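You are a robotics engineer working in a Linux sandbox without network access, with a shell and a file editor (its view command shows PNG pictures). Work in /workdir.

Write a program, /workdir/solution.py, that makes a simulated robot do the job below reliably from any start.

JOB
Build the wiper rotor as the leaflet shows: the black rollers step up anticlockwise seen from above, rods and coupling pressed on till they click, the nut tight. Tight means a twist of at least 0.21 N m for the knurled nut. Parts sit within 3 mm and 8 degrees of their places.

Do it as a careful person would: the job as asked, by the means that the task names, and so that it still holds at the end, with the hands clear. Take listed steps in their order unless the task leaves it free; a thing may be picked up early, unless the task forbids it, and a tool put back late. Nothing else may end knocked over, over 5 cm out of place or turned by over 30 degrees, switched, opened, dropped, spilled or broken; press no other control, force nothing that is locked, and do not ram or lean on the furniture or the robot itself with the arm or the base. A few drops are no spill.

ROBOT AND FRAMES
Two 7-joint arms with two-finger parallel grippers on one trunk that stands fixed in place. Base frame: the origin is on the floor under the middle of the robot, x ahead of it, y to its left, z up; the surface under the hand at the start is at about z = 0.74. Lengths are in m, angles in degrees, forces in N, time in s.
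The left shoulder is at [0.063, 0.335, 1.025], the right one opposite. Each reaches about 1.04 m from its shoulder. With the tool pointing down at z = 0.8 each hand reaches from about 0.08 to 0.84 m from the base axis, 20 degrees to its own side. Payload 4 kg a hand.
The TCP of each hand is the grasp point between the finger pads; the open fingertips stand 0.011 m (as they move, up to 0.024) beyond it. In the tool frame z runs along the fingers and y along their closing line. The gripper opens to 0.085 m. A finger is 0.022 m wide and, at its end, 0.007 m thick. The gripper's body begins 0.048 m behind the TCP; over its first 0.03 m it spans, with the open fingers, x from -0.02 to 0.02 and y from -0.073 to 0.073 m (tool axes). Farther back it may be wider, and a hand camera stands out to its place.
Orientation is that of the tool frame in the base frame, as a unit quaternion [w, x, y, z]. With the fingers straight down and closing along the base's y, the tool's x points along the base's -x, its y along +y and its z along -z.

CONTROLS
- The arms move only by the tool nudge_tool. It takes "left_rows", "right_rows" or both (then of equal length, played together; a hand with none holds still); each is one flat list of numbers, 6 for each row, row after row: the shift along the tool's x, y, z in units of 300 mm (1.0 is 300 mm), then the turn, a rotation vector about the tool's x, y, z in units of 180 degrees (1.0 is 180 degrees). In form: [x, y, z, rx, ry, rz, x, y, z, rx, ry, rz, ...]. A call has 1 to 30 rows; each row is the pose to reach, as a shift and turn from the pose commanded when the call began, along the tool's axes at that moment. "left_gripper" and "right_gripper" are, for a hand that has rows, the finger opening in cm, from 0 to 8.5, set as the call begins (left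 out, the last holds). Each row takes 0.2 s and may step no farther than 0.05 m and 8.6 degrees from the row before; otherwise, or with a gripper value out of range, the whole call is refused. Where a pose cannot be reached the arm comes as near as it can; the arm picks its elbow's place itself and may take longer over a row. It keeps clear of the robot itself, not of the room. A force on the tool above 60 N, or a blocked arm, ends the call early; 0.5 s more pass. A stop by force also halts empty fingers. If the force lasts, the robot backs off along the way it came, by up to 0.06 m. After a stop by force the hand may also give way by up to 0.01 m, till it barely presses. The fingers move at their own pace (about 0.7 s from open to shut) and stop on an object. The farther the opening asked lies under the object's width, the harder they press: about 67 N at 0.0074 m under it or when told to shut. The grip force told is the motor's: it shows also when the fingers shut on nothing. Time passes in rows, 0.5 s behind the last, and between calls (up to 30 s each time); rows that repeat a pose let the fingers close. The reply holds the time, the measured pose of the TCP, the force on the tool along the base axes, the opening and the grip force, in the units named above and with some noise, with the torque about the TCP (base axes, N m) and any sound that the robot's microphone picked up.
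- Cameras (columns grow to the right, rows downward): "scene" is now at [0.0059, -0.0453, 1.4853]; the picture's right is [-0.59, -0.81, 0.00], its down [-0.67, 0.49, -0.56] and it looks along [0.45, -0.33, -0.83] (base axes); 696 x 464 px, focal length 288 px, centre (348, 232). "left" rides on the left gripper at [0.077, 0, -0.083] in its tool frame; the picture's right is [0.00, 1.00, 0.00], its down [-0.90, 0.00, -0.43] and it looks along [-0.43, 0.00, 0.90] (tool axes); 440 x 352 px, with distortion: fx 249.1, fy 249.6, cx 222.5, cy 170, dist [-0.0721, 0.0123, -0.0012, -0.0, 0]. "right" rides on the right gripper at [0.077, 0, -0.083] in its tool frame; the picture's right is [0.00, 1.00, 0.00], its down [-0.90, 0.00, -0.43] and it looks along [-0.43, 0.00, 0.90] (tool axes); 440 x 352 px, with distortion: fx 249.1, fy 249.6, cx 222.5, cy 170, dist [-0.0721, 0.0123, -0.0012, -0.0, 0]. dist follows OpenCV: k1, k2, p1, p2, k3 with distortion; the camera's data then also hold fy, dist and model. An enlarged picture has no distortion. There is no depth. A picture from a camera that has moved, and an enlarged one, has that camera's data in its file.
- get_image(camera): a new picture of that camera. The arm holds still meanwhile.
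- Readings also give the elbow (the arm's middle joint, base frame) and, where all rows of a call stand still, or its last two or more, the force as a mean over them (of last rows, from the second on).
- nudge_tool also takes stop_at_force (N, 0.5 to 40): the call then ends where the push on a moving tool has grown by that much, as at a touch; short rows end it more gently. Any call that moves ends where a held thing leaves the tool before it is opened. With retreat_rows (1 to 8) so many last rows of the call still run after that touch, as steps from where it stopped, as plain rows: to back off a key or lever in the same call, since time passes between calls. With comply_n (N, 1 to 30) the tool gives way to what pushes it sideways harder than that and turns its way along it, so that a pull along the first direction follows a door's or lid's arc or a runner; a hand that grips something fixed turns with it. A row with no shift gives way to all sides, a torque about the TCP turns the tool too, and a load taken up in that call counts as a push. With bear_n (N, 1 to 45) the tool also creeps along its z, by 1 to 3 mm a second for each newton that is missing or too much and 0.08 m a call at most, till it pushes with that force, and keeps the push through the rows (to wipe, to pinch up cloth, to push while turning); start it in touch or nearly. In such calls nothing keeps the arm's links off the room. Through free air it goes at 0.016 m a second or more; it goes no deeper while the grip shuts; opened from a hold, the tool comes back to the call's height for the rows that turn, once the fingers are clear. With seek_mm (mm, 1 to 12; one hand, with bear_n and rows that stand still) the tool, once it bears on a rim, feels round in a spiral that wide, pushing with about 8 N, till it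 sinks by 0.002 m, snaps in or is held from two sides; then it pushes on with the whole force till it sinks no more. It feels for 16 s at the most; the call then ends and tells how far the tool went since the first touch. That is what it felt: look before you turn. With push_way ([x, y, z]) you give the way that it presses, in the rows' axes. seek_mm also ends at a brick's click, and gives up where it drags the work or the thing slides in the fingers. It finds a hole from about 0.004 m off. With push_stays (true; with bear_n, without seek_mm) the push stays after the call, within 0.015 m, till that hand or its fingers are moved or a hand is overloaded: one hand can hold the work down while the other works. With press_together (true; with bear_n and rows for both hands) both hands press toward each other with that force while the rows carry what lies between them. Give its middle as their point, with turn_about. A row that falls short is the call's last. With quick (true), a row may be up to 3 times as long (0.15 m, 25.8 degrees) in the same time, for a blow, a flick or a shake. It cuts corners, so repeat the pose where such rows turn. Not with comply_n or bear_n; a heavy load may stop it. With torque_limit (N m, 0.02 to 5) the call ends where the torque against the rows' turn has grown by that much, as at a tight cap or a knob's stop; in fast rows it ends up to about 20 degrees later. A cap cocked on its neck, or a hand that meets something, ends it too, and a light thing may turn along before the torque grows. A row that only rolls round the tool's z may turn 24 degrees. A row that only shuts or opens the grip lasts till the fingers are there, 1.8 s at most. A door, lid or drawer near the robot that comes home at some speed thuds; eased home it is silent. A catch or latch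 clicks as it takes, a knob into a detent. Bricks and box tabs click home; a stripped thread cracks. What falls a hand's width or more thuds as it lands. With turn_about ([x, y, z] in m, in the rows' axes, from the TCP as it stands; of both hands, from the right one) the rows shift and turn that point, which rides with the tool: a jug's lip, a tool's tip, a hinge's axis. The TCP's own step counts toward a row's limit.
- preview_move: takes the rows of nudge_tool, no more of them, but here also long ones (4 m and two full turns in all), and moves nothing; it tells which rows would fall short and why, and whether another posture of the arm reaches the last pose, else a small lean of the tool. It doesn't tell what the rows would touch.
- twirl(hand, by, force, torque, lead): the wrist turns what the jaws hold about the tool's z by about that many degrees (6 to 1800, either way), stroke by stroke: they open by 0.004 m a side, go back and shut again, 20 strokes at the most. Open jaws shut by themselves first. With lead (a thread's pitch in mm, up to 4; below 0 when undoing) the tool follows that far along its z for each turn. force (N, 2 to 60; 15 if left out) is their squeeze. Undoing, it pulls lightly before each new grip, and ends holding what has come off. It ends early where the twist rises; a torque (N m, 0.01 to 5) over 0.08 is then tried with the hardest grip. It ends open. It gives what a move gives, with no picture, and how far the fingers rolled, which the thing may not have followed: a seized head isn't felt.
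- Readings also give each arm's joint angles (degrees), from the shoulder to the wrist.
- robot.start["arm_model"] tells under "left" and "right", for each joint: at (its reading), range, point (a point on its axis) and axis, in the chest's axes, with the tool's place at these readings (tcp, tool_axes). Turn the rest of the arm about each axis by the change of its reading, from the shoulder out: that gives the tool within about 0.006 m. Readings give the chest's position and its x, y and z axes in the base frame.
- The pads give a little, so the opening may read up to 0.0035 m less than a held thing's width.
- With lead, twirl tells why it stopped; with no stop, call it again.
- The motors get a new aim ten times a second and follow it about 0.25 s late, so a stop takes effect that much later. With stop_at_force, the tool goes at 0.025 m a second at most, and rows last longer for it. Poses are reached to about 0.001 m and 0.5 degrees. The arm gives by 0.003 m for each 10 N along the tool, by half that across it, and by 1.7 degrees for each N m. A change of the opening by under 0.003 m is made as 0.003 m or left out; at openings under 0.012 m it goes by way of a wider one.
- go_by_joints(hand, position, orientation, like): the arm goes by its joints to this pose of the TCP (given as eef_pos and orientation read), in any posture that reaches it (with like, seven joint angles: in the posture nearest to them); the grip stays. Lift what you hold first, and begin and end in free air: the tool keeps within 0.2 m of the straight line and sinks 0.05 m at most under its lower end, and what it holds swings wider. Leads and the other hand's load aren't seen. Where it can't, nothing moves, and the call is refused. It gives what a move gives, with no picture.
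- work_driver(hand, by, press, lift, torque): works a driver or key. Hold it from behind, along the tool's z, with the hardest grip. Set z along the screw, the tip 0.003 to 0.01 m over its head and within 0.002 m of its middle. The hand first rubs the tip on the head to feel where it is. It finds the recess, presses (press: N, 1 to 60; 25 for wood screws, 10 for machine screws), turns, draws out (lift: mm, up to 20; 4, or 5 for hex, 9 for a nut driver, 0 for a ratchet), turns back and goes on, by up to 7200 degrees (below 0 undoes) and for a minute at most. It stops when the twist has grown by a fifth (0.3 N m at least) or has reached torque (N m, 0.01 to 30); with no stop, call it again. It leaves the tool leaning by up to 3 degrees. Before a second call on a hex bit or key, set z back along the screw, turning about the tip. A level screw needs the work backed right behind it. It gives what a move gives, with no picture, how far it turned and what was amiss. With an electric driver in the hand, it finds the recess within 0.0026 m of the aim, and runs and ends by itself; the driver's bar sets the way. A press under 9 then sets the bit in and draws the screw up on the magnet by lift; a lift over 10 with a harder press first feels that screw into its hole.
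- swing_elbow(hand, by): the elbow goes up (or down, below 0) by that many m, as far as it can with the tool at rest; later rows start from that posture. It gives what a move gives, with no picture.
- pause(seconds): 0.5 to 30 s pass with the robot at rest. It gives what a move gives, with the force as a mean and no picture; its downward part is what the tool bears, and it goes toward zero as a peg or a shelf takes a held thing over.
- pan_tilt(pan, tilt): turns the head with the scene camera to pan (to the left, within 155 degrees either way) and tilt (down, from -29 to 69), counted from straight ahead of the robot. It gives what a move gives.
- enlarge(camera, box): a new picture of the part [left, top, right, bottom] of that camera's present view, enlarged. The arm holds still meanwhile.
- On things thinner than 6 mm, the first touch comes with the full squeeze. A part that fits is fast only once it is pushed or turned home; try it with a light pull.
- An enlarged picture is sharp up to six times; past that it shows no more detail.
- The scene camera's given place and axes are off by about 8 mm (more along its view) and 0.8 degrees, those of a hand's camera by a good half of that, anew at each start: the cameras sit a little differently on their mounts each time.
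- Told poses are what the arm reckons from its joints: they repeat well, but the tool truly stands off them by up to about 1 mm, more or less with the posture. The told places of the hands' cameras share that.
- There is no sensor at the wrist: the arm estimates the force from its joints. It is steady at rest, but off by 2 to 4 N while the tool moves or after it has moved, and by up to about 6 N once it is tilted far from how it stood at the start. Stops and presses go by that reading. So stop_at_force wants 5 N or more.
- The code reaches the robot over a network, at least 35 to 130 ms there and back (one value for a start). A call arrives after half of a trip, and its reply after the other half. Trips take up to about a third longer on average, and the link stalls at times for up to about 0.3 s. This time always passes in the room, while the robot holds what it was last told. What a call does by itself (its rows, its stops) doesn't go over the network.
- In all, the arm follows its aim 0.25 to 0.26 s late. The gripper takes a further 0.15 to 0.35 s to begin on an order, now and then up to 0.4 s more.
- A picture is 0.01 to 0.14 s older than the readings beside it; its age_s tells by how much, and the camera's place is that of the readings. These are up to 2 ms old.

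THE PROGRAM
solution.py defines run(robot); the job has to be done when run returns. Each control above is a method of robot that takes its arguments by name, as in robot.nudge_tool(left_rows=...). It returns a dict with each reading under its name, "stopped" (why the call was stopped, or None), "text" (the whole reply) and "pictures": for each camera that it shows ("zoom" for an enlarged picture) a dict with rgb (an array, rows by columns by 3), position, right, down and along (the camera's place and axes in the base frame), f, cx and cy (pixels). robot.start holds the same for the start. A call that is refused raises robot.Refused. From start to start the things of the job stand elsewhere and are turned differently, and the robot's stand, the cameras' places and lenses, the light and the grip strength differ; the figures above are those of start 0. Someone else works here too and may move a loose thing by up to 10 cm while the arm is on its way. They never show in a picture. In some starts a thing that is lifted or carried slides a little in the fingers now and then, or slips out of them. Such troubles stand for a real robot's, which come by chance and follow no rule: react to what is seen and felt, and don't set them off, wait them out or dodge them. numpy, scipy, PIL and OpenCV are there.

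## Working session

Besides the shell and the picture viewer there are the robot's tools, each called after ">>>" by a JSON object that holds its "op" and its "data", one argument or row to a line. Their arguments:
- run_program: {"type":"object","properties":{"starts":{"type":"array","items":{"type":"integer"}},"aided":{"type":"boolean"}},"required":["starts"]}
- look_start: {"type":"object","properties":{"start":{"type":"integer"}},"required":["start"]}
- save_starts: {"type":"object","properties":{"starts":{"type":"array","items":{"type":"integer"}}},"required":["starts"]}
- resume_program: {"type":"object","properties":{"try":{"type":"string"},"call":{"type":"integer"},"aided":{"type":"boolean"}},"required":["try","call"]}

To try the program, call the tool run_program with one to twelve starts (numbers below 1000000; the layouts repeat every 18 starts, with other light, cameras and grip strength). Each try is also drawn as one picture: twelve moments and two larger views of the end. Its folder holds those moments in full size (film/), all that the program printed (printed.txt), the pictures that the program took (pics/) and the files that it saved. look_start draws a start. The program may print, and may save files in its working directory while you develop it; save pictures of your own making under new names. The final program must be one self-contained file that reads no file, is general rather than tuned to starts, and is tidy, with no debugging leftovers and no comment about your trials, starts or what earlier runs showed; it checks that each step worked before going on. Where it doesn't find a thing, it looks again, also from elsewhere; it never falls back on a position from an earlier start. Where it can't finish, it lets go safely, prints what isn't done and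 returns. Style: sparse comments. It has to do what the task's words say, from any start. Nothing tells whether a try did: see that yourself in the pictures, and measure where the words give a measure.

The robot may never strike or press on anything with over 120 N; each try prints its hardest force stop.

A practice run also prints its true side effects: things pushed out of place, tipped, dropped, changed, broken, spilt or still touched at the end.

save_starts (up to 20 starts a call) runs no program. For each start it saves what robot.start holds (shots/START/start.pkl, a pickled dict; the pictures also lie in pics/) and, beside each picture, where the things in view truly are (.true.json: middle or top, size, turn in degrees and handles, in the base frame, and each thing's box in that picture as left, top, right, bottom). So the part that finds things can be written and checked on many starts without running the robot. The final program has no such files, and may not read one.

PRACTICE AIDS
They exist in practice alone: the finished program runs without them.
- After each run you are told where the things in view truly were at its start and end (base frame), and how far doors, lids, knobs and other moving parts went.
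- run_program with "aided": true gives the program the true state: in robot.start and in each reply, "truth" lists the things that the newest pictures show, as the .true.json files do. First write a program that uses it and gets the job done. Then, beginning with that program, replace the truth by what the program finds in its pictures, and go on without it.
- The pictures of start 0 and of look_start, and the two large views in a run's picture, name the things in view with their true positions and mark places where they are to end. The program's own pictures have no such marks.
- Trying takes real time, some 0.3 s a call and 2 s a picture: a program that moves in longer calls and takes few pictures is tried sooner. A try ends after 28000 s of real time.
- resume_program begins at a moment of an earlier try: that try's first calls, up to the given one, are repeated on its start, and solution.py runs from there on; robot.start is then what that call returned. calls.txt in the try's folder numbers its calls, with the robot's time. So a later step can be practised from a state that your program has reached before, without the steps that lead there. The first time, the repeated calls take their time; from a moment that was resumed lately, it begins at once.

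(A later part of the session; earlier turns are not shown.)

```bash
cd /workdir && cat dev/build.sh dev/mm.sh dev/debug.py dev/full.py; cat dev/mock.py
```

```text
#!/bin/bash
cd /workdir; cat src/*.py "$@" > solution.py; python -c "import ast;ast.parse(open('solution.py').read())"
#!/bin/bash
# mm.sh "start [faults]" ... : runs the mock two at a time
export OMP_NUM_THREADS=1 OPENBLAS_NUM_THREADS=1; cd /workdir
printf '%s\n' "$@" | xargs -P2 -I{} bash -c 'python dev/mock.py {} 2>&1 | cut -c1-170 | uniq -c | tail -${N:-12}'

import pickle,time,sys,traceback
np.set_printoptions(precision=1,suppress=True,linewidth=200)
LOGF=open('log.txt','w'); NPIC=[0]; VIEWS=[]; JOINTS=[]
def log(*a): LOGF.write(' '.join(map(str,a))+'\n');LOGF.flush()
def vdict(v): return dict(rgb=v.rgb,position=v.told.p/1000,right=v.told.R[:,0],down=v.told.R[:,1],along=v.told.R[:,2],f=v.f,cx=v.centre[0]+.5,cy=v.centre[1]+.5)
def overlay(v,items,name,text=''):
    im=np.ascontiguousarray(v.rgb[...,::-1])
    for shape,pose,scr in items:
        X,_=v.outline(shape,pose,scr)
        for u in v.pixel(pose(X)): cv2.circle(im,tuple(np.round(u*16).astype(int)),8,(0,0,255),-1,cv2.LINE_AA,4)
    cv2.putText(im,f'{NPIC[0]} {name} {text}',(4,14),0,.45,(0,255,255),1,cv2.LINE_AA)
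    cv2.imwrite(f'o{NPIC[0]:03d}.jpg',im,[1,92]);NPIC[0]+=1
_fit=fit
def fit(views,shape,pose,spread,**k):
    out=_fit(views,shape,pose,spread,**k)
    who=sys._getframe(1).f_code.co_name
    if who not in('best_yaw','sight_rack','<listcomp>','calibrate') and 'trim' not in k:
        v=views[0];sup=v.support(shape,out,k.get('screens',()));d=(k.get('prior') or pose).inverse()*out
        log(f'  [{NPIC[0]}] fit {who}',out.p,'y %.1f'%out.yaw,'d',d.p,turn_of(d.R),'sup %.2f'%sup,*(['%.2f'%v.support(Shape([r],cores=shape.walls+shape.cores),out) for r in shape.rims[:4]] if who=='see_held' else []))
        overlay(v,[(shape,out,k.get('screens',()))],who,'%.2f'%sup)
    return out
_read=Hand.read; NCALL=[0]
def _r(self,reply):
    s=_read(self,reply)
    snd=[l for l in reply['text'].split('\n') if 'sound' in l.lower() or l.startswith('heard')]
    log(f"{sys._getframe(1).f_code.co_name}<{sys._getframe(2).f_code.co_name}<{sys._getframe(3).f_code.co_name} t={reply['clock']:.1f}",self.tool.p,'F',self.force,'w %.1f g %.0f'%(self.opening,reply[self.side+'_grasp_force']),(s or '')[15:75],*snd,*([self.joints.round().astype(int)] if sys._getframe(1).f_code.co_name=='jump' else []))
    if self.side=='right': JOINTS.append(np.r_[self.tool.p,self.tool.R.ravel(),self.joints,1000*vec(*reply['right_elbow'])])
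    return s
Hand.read=_r
_snap=Hand.snap
def _s(self,box):
    v=_snap(self,box);VIEWS.append((NPIC[0],vdict(v),self.trim,self.opening));return v
Hand.snap=_s
def dump(): np.save('joints.npy',np.array(JOINTS));pickle.dump(VIEWS,open('views.pkl','wb'))
STATES=[]
def _pp(p): return None if p is None else (p.p.tolist(),p.R.tolist())
def _state(j): return dict(rotor=_pp(j.rotor),rack=_pp(j.rack),leaflet=_pp(j.leaflet),parts=[(p.kind.label,_pp(p.pose),float(p.merit)) for p in j.parts],done=j.done,slot=None if j.slot is None else j.slot.tolist(),upset=j.upset,wound=j.wound,trim=j.hand.trim.tolist(),bias=j.hand.bias.tolist(),clock=j.hand.reply['clock'],calls=NCALL[0])
_ins2=Job.insist
def _i2(self,name,*a):
    STATES.append((name,_state(self)));pickle.dump(STATES,open('states.pkl','wb'));return _ins2(self,name,*a)
Job.insist=_i2
_print=print
def print(*a): _print(*a);log('PRINT',*a)
_insist=Job.insist
def _i(self,name,*a):
    log('==',name,'cpu %.0f'%time.process_time());return _insist(self,name,*a)
Job.insist=_i
_cg=Job.choose_grasp
def _c(self,part,seat,*a):
    r=_cg(self,part,seat,*a);log('  grasp',part.pose.p,np.array(r));return r
Job.choose_grasp=_c
_lu=Job.line_up
def _l(self,seat):
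    r=_lu(self,seat);log('  lined',np.array(r),'foot',self.rotor.local(self.hand.tool(self.held.pose.p))-seat.foot,'grip',self.held.pose.p);return r
Job.line_up=_l
_gap=Job.gap
def _g(self,seat):
    r=_gap(self,seat);log('  gap %.1f'%r);return r
Job.gap=_g
_rf=Job.rotor_spin
def _f(self):
    r=_rf(self);log('  spin %.1f'%r,'wound %.0f'%self.wound,'tq %.2f'%self.hand.torque[2],'F',self.hand.force,'rotor',self.rotor.p,'yaw %.1f'%self.rotor.yaw,'z %.1f'%self.hand.tool.p[2]);return r
Job.rotor_spin=_f
_sk=Job.plan_strokes
def _k(self,seat):
    r=_sk(self,seat);log('  stroke',r);return r
Job.plan_strokes=_k
_ts=Job.take_stock
def _s2(self,views):
    r=_ts(self,views);log('  stock',r,'trim',self.hand.trim,' '.join('%s(%d,%d,%.1f)'%(p.kind.label[:5],*p.pose.p[:2],p.merit) for p in self.parts));return r
Job.take_stock=_s2
_ex=Job.examine
def _e(self,part):
    n=len(VIEWS);r=_ex(self,part);log('  examine',part.kind.label,part.rest,part.middle,'%.2f'%part.merit,'views',n,len(VIEWS),'->',r and (r.rest,r.middle,round(bearing(r.pose.R[:,2])),round(r.pose.lean)));return r
Job.examine=_e
_ct=Job.choose_turn
def _t(self,part,seat):
    r=_ct(self,part,seat);log('  turn %.1f'%r[0],r[1] and (r[1].p,r[1].R[:,2]*100));return r
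Job.choose_turn=_t
_cl=Job.choose_landing
def _la(self,rest):
    r=_cl(self,rest);log('  landing',rest,r and (r.p,r.R[:,2]*100));return r
Job.choose_landing=_la
_lr=Job.look_round
def _lo(self):
    _lr(self);log('  round',' '.join('%s%d(%d,%d,%.1f)'%(p.kind.label[:5],p.rest,*p.middle[:2],p.merit) for p in self.parts))
Job.look_round=_lo
_run=run
def run(robot):
    try: _run(robot)
    except Exception: print(traceback.format_exc()[-600:])
    dump()
"""Offline stand-in for the robot: kinematics, crude contacts and a ray-cast picture. usage: mock.py start [solution] [fault...]"""
import sys,os,pickle,json,runpy,time
import numpy as np, cv2
G={}
for f in ('a_geom','b_vision','d_hand','e_plan'): exec(open(f'/workdir/src/{f}.py').read(),G)
globals().update({k:v for k,v in G.items() if not k.startswith('__')})
THREAD_RUN=11
STEELC,BRASS=(150,150,152),(190,160,70)
TUBES={ROD:[(0,0,0,129,5,0,STEELC),(0,0,129,130.5,4.5,0,STEELC),(0,0,130.5,132,3.8,0,STEELC),(0,0,132,133.5,3.1,0,STEELC),(0,0,133.5,135,2.5,0,(200,200,200))],RING:[(0,0,0,9,10.7,6.3,(190,135,75))],BLACK:[(0,0,0,20,12.8,7.3,(25,25,27))],
 WHITE:[(0,0,0,36,12.8,7.3,(225,225,228))],DISH:[(0,0,0,12,27,24.4,STEELC),(0,0,0,3,25,7,(110,110,112)),(0,0,0,14,12,7.25,STEELC)],
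 NUT:[(0,0,5,17,15.6,6.25,BRASS),(0,0,0,5,10.7,6.25,BRASS)],COUPLING:[(0,0,8,12,17,5.3,(25,25,25)),(0,0,0,22,16.8,5.3,(220,170,40)),(0,0,15,22,6,0,(220,170,40))],
 SPIDER:[(0,0,0,20,14.5,7.25,STEELC)]+[(s[0],s[1],0,8,11,5.6,STEELC) for s in SOCKETS]}
ROTOR=[(0,0,0,12,60,0,(120,120,124))]+[(x,y,12,20,10.6,6.7,(175,175,178)) for x,y,_ in SOCKETS]+[(x,y,a,b,r-.3,0,STEELC) for x,y,a,b,r in SHAFT.cores]
class Thing:
    def __init__(s,kind,pose): s.kind,s.pose,s.on=kind,pose,False
def cast(eye,D,things,boxes):
    n=len(D);T=(BENCH-eye[2])/np.minimum(D[:,2],-1e-3);C=np.tile(vec(55,88,68),(n,1))
    def put(i,t,ok,col,N):
        ok=ok&(t>1)&(t<T[i]);j=i[ok];T[j]=t[ok];C[j]=vec(*col)*(0.55+0.45*np.clip(N[ok]@vec(.3,.3,.9),-.5,1))[:,None]
    Dn=D/np.linalg.norm(D,axis=1)[:,None]
    def near(c,r):
        v=c-eye;return np.nonzero(v@v-(Dn@v)**2<r*r)[0]
    for tubes,P in things:
        for x,y,z0,z1,r,ri,col in tubes:
            i=near(P((x,y,(z0+z1)/2)),np.hypot(r,(z1-z0)/2)+1)
            if not len(i): continue
            o=P.local(eye)-(x,y,0);d=D[i]@P.R
            for z,sg in((z1,1),(z0,-1)):
                t=(z-o[2])/(d[:,2]+1e-12);q=np.hypot(*(o[:2]+t[:,None]*d[:,:2]).T)
                put(i,t,(q<r)&(q>=ri),col,np.tile(sg*P.R[:,2],(len(i),1)))
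            for rr,sg in((r,-1),(ri,1)):
                if not rr: continue
                a=(d[:,:2]**2).sum(1)+1e-12;b=d[:,:2]@o[:2];disc=b*b-a*(o[:2]@o[:2]-rr*rr)
                t=(-b+sg*np.sqrt(np.maximum(disc,0)))/a;p=o+t[:,None]*d
                put(i,t,(disc>0)&(p[:,2]>z0)&(p[:,2]<z1),vec(*col)*(1 if sg<0 else .6),(-sg*p*(1,1,0)/rr)@P.R.T)
    for lo,hi,P,col in boxes:
        lo,hi=vec(*lo),vec(*hi);i=near(P((lo+hi)/2),norm(hi-lo)/2+1)
        if not len(i): continue
        o=P.local(eye);d=D[i]@P.R+1e-12;a,b=(lo-o)/d,(hi-o)/d;m=np.minimum(a,b);t=m.max(1)
        put(i,t,t<np.maximum(a,b).min(1),col,(-np.eye(3)[m.argmax(1)]*np.sign(d))@P.R.T)
    return C
class Robot:
    class Refused(Exception): pass
    def __init__(s,start,faults):
        s.start=pickle.load(open(f'/workdir/shots/{start%18}/start.pkl','rb'));s.rng=np.random.default_rng(start);s.faults=faults
        th={}
        for c in ['scene','left','right']:
            for t in json.load(open(f'/workdir/shots/{start%18}/pics/000_{c}.true.json'))['things']: th[(t['name'],tuple(t['centre']))]=t
        K={'thrust ring':RING,'short roller':BLACK,'long roller':WHITE,'top spider':SPIDER,'distributor dish':DISH};s.things=[];rods=[]
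        for t in th.values():
            p=vec(1000*t['centre'][0],1000*t['centre'][1],BENCH);yaw=[v for k,v in t.items() if 'turn' in k or 'yaw' in k][0]
            if t['name']=='rotor shaft': s.rotor=upright(p,yaw-90)
            elif t['name']=='guide rod': rods.append(p)
            elif t['name'] in K: s.things.append(Thing(K[t['name']],upright(p,yaw)))
        s.rack=upright(min(rods,key=lambda p:p[1])-(0,60,0));s.leaf=s.rack*upright((50,-45,0));s.things+=[Thing(ROD,upright(s.rack(q))) for q in RACK_SLOTS]
        for k in LOOSE:
            while sum(t.kind is k for t in s.things)<k.count:
                p=s.rack((s.rng.uniform(-400,0),s.rng.uniform(-200,330),0))
                if min(norm(p-t.pose.p)-30*(t.kind is SPIDER) for t in s.things)>62 and norm(p-s.rotor.p)>100: s.things.append(Thing(k,upright(p)))
        s.tool={};s.w={'left':85,'right':85};s.t=0;s.held=None;s.F=0;s.tq=0;s.calls=0;s.pics=0;s.trim=np.r_[s.rng.normal(0,2.5,3),s.rng.normal(0,.3,3)];s.picks=0;s.carry=0;s.sunk=0
        s.C=Chain(s.start,'right');s.q=vec(*s.start['right_joint angles']);s.hits=set()
        for h in s.w: w,x,y,z=s.start[h+'_orientation'];s.tool[h]=Pose(1000*vec(*s.start[h+'_eef_pos']),Rotation.from_quat([x,y,z,w]).as_matrix())
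    def reply(s,stopped=None,heard=''):
        r=dict(stopped=stopped,text=heard,clock=s.t,pictures={});s.calls+=1
        for h,T in s.tool.items():
            x,y,z,w=Rotation.from_matrix(T.R).as_quat()
            r.update({h+'_eef_pos':list(T.p/1000),h+'_orientation':[w,x,y,z],h+'_opening':s.w[h]/1000,h+'_force':[0,0,s.F],h+'_ft_torque':[0,0,s.tq+s.rng.normal(0,.12)],h+'_joint angles':list(s.q),h+'_elbow':list(s.C.forward(s.q)[1][3]/1000),h+'_grasp_force':50})
        return r
    def floor(s,t,free=False):
        q=s.rotor.local(t.pose.p);r=np.hypot(*q[:2]);k=t.kind
        if r>60 or t.pose.lean>20: return BENCH
        below=[o for o in s.things if o is not t and o.on and norm((o.pose.p-t.pose.p)[:2])<4 and o.kind is not ROD]
        if r<2.5: z=max([BENCH+SHOULDER]+[o.pose.p[2]+o.kind.height for o in below]);return z+(max(0,getattr(t,'run',THREAD_RUN)) if k is NUT else 4 if k is COUPLING else 0)
        if min(norm((q-c)[:2]) for c in SOCKETS)<2.5: return BENCH+ROD_FOOT if k is ROD else max([BENCH+20]+[o.pose.p[2]+o.kind.height for o in below])
        return BENCH+12
    def lay(s,t,p,yaw,lean=90):
        on=norm((p-s.rotor.p)[:2])<60
        t.pose=t.kind.at_rest(vec(p[0],p[1],BENCH+12*on),yaw,0 if lean==180 and not t.kind.keyed else lean)
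    def grip(s,w):
        T=s.tool['right']
        if s.held and w>s.held.kind.width:
            t=s.held;s.held=None;s.F=s.tq=s.sunk=0;z=s.floor(t);t.on=z>BENCH+12 or z==BENCH+ROD_FOOT
            cone=np.degrees(np.arctan2(t.kind.width,t.kind.height));ln=t.pose.lean
            if ln>max(cone,5): s.lay(t,t.pose((0,0,t.kind.height/2)),bearing(t.pose.R[:,2]),180 if ln>180-cone else 90)
            elif ln>4 and not t.on: t.pose=upright((*t.pose((0,0,t.kind.height/2))[:2],BENCH),0)
            else:
                if not t.on and t.pose.p[2]-z>4: print('MOCK drop',t.kind.label,t.pose.p[2]-z)
                xy=min([s.rotor.p]+[s.rotor(c) for c in SOCKETS],key=lambda c:norm((c-t.pose.p)[:2]))[:2] if t.on else t.pose.p[:2]
                t.pose=upright((*xy,z),t.pose.yaw)
        if not s.held:
            for t in s.things:
                a=T.local(t.pose(np.linspace(0,t.kind.height,30)[:,None]*UP));a=a[(abs(a[:,0])<12)&(a[:,2]>-16)&(a[:,2]<tip_reach(t.kind.width)+2)&(abs(a[:,1])<s.w['right']/2)]
                if len(a) and w<t.kind.width:
                    t.pose=t.pose.shifted(-a[0,1]*T.R[:,1])
                    if t.pose.lean>45 and not t.kind.keyed and (T.R.T@t.pose.R[:,2])[2]>0: t.pose=t.pose*Pose(t.kind.height*UP,turn([0,180,0]))
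                    s.held,s.g=t,T.inverse()*t.pose;s.carry=0;s.picks+=not t.on;break
        s.w['right']=s.held.kind.width-1.5 if s.held else w
    def nudge_tool(s,left_rows=None,right_rows=None,left_gripper=None,right_gripper=None,stop_at_force=None,quick=False,torque_limit=None,bear_n=None,push_way=None,seek_mm=None):
        if bear_n:
            s.F=bear_n;s.sunk=bear_n/1.2*bool(s.held);s.t+=1.4;return s.reply(None,'heard: snap' if bear_n>(20 if not s.held else 13) else '')
        h='left' if left_rows else 'right';rows=np.array(left_rows or right_rows).reshape(-1,6);assert 1<=len(rows)<=30
        O=s.tool[h].shifted(-s.sunk*UP*(h=='right'));P=[O]+[O*Pose(300*r[:3],turn(180*r[3:])) for r in rows]
        for a,b in zip(P,P[1:]):
            v=turn_of(a.R.T@b.R);lim=3 if quick else 1
            if norm(b.p-a.p)>50*lim or norm(v)>(24 if norm(v[:2])<.01 else 8.6*lim): print('MOCK refused',norm(b.p-a.p),v);raise s.Refused('row')
        s.t+=.2*len(rows)+.6
        if h=='left':
            s.tool[h]=P[-1];return s.reply()
        if right_gripper is not None: s.grip(10*right_gripper)
        heard='';F0=s.F;tq0=s.tq
        for a,b in zip(P,P[1:]):
            sp=posture(b)
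            if sp[0]>734 or abs(sp[2])>175 or sp[1]>120: print('MOCK posture',np.round(sp),b.p.round())
            n=1+int(max(norm(b.p-a.p)/(.5 if stop_at_force else 50),norm(turn_of(a.R.T@b.R))/3*bool(torque_limit)))
            for k in range(1,n+1):
                T=Pose(a.p+(b.p-a.p)*k/n,a.R@turn(turn_of(a.R.T@b.R)*k/n));t=s.held
                if t:
                    yaw=t.pose.yaw;t.pose=T*s.g;s.carry+=norm((T.p-s.tool[h].p)[:2])
                    if t.kind is NUT and t.on:
                        t.run=getattr(t,'run',THREAD_RUN)+wrap(t.pose.yaw-yaw)*THREAD_PITCH/360;over=-t.run*360/THREAD_PITCH-35
                        if over>0:
                            t.run+=over*THREAD_PITCH/360
                            if 'weak' not in s.faults:
                                M=upright(s.rotor.p,-over)*Pose(-s.rotor.p);s.rotor=M*s.rotor
                                for o in s.things:
                                    if o.on and o is not t: o.pose=M*o.pose
                        s.tq=min(max(0,-t.run*360/THREAD_PITCH*.009),max(0,s.tq-.1*wrap(t.pose.yaw-yaw)))
                    s.sunk=max(0,s.floor(t)-t.pose(t.kind.hull)[:,2].min());s.F=1.2*s.sunk;T=T.shifted(s.sunk*UP);t.pose=T*s.g
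                    if t.kind in(ROD,COUPLING) and s.F>11 and F0<=11 and s.floor(t)>BENCH: heard='heard: snap'
                    if s.slips(): s.tool[h]=T;return s.reply('the held thing left the tool','heard: thud')
                s.tool[h]=T
                if k==n: s.track(T)
                if stop_at_force and s.F-F0>stop_at_force: return s.reply('force',heard)
                if torque_limit and s.tq-tq0>torque_limit: return s.reply('torque',heard)
        return s.reply(None,heard)
    def swing_elbow(s,hand,by): print('MOCK swing');return s.reply()
    def pause(s,seconds): s.t+=seconds;return s.reply()
    def track(s,G):
        for _ in range(3):
            T,P,A=s.C.forward(s.q);e=np.r_[(G.p-T.p)/1000,np.radians(turn_of(G.R@T.R.T))]
            s.q=s.q+np.degrees(np.linalg.pinv(np.vstack([np.cross(A,T.p-P).T/1000,A.T]),1e-3)@e)
        s.watch(G,P)
    def watch(s,T,P):
        def once(*a):
            if a[0] not in s.hits: print('MOCK',*a,'t',round(s.t))
            s.hits.add(a[0])
        if (abs(s.q)>[175,126,175,145,175,117,175]).any(): once('limit',s.q.round())
        if P[3,1]-62<s.rack.p[1]-250: once('elbow at wall',P[3].round())
        B=gripper_boxes(s.w['right'])
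        if T.p[1]-extent(T.R,B)[1]<s.rack.p[1]-250: once('hand at wall',T.p.round())
        if T.p[2]-extent(T.R,B)[2]<BENCH-1: once('hand in mat',T.p.round())
        for name,X in [(t.kind.label,t.pose(t.kind.hull)) for t in s.things if t is not s.held]+[('furniture',np.vstack([s.rack(RACK.tops()),s.leaf(LEAFLET)])),('shaft',s.rotor((DISC+SHAFT).tops()))]:
            q=T.local(X)[:,None]
            if ((q>B[:,0]+1.5)&(q<B[:,1]-1.5)).all(-1).any(): once('touch '+name,T.p.round())
    def go_by_joints(s,hand,position,orientation,like):
        w,x,y,z=orientation;G=Pose(1000*vec(*position),Rotation.from_quat([x,y,z,w]).as_matrix());q0,q1=s.q,vec(*like)
        E=s.C.forward(q1)[0]
        if norm(E.p-G.p)>3 or norm(turn_of(E.R.T@G.R))>1 or (abs(q1)>[175,126,175,145,175,117,175]).any(): print('MOCK jump refused',G.p.round(),q1.round(),norm(E.p-G.p));raise s.Refused('joints')
        s.t+=.8+abs(q1-q0).max()/20;s.jumps=getattr(s,'jumps',0)+1
        for s.q in np.linspace(q0,q1,12)[1:]:
            T,P,_=s.C.forward(s.q);s.watch(T,P);s.carry+=norm((T.p-s.tool[hand].p)[:2]);s.tool[hand]=T
            if s.held:
                s.held.pose=T*s.g
                if s.slips(): return s.reply('the held thing left the tool','heard: thud')
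        s.tool[hand]=G
        if s.held: s.held.pose=G*s.g
        return s.reply()
    def slips(s):
        t=s.held
        for f in s.faults:
            if f==f'seat{s.picks}' and s.floor(t)>BENCH+12*(t.kind is not ROD) and s.floor(t)!=BENCH+12 or f==f'slot{s.picks}' and t.pose.p[2]>BENCH+10:
                s.faults=[g for g in s.faults if g!=f];s.grip(85);s.w['right']=0;print('MOCK slide',t.kind.label,t.pose.p.round());return True
            if f==f'drop{s.picks}' and s.carry>60:
                s.faults=[g for g in s.faults if g!=f];s.held=None;s.w['right']=0;s.lay(t,t.pose.p+np.r_[s.rng.normal(0,15,2),0],s.rng.uniform(0,360),180 if 'flip' in s.faults else 90);print('MOCK slip',t.kind.label,t.pose.p.round())
                return True
    def enlarge(s,camera,box):
        l,t,r,b=box;k=min(440/(r-l),352/(b-t));W,H=int(round((r-l)*k)),int(round((b-t)*k));f=LENS_F*k*.95;c=((LENS_CENTRE-(l,t))*k-(W/2,H/2))*.95+(W/2,H/2)
        T=s.tool['right'];told=T*MOUNT;E=told.varied(s.trim);u,v=np.meshgrid(np.arange(W)+.5,np.arange(H)+.5)
        D=np.stack([(u-c[0])/f,(v-c[1])/f,1+0*u],-1).reshape(-1,3)@E.R.T
        boxes=[((-19,-79.5,0),(19,79.5,30),s.rack,(200,200,205)),((0,0,0),(1,420,300),s.leaf*Pose(R=turn([0,27.5,0])),(235,230,225))]+[(a,b,T,(40,40,42)) for a,b in gripper_boxes(s.w['right'])[7:]]
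        for t in s.things:
            if t.kind is SPIDER: boxes+=[((12,-5.5,0),(35,5.5,8),t.pose*upright((0,0,0),120*j),STEELC) for j in range(3)]
        C=cast(E.p,D,[(TUBES[t.kind],t.pose) for t in s.things]+[(ROTOR,s.rotor)],boxes).reshape(H,W,3)
        rgb=np.clip(cv2.GaussianBlur(C,(0,0),.9)+s.rng.normal(0,1.5,C.shape),0,255).astype(np.uint8);s.pics+=1;s.t+=.2
        return dict(pictures=dict(zoom=dict(rgb=rgb,position=told.p/1000,right=told.R[:,0],down=told.R[:,1],along=told.R[:,2],f=f,cx=c[0],cy=c[1])))
if __name__=='__main__':
    st=int(sys.argv[1]);d=f'/workdir/mock/{st}';os.system(f'rm -rf {d};mkdir -p {d};cp /workdir/solution.py {d}');os.chdir(d);t0=time.time()
    R=Robot(st,sys.argv[2:]);runpy.run_path('solution.py')['run'](R)
    print('MOCK end',st,'on',sum(t.on for t in R.things),'/',len(R.things),'t %.0f jumps %d calls %d pics %d real %.0f'%(R.t,R.jumps,R.calls,R.pics,time.time()-t0))
```

```bash
cd /workdir && dev/build.sh dev/debug.py dev/full.py && time dev/mm.sh 9 '4 drop2 drop13' '2 drop19 flip' '6 slot1 seat3'
```

```text
      1 The nut took a twist of about 0.33 N m.
      1 The rotor is built.
      1 MOCK end 9 on 19 / 19 t 818 jumps 91 calls 467 pics 155 real 128
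      1 MOCK slip guide rod [ 622. -211.  745.]
      1 guide rod B: the move was cut short
      1 MOCK slip black roller [ 563. -106.  753.]
      1 black roller in layer 2 of rod B: the move was cut short
      1 The nut took a twist of about 0.37 N m.
      1 The rotor is built.
      1 MOCK end 4 on 19 / 19 t 1082 jumps 137 calls 554 pics 216 real 208
      1 The nut took a twist of about 0.27 N m.
      1 MOCK slip coupling [ 556. -333.  762.]
      1 coupling: the move was cut short
      1 The rotor is built.
      1 MOCK end 2 on 19 / 19 t 958 jumps 120 calls 519 pics 183 real 197
      1 MOCK drop guide rod 15.000000000000114
      1 MOCK slide guide rod [ 725. -185.  740.]
      1 guide rod A: the guide rod has left the fingers
      1 MOCK slide guide rod [491. -36. 744.]
      1 guide rod B: the move was cut short
      1 The nut took a twist of about 0.44 N m.
      1 The rotor is built.
      1 MOCK end 6 on 19 / 19 t 895 jumps 106 calls 494 pics 192 real 162
real	6m10.905s
user	11m20.589s
sys	0m5.516s
```

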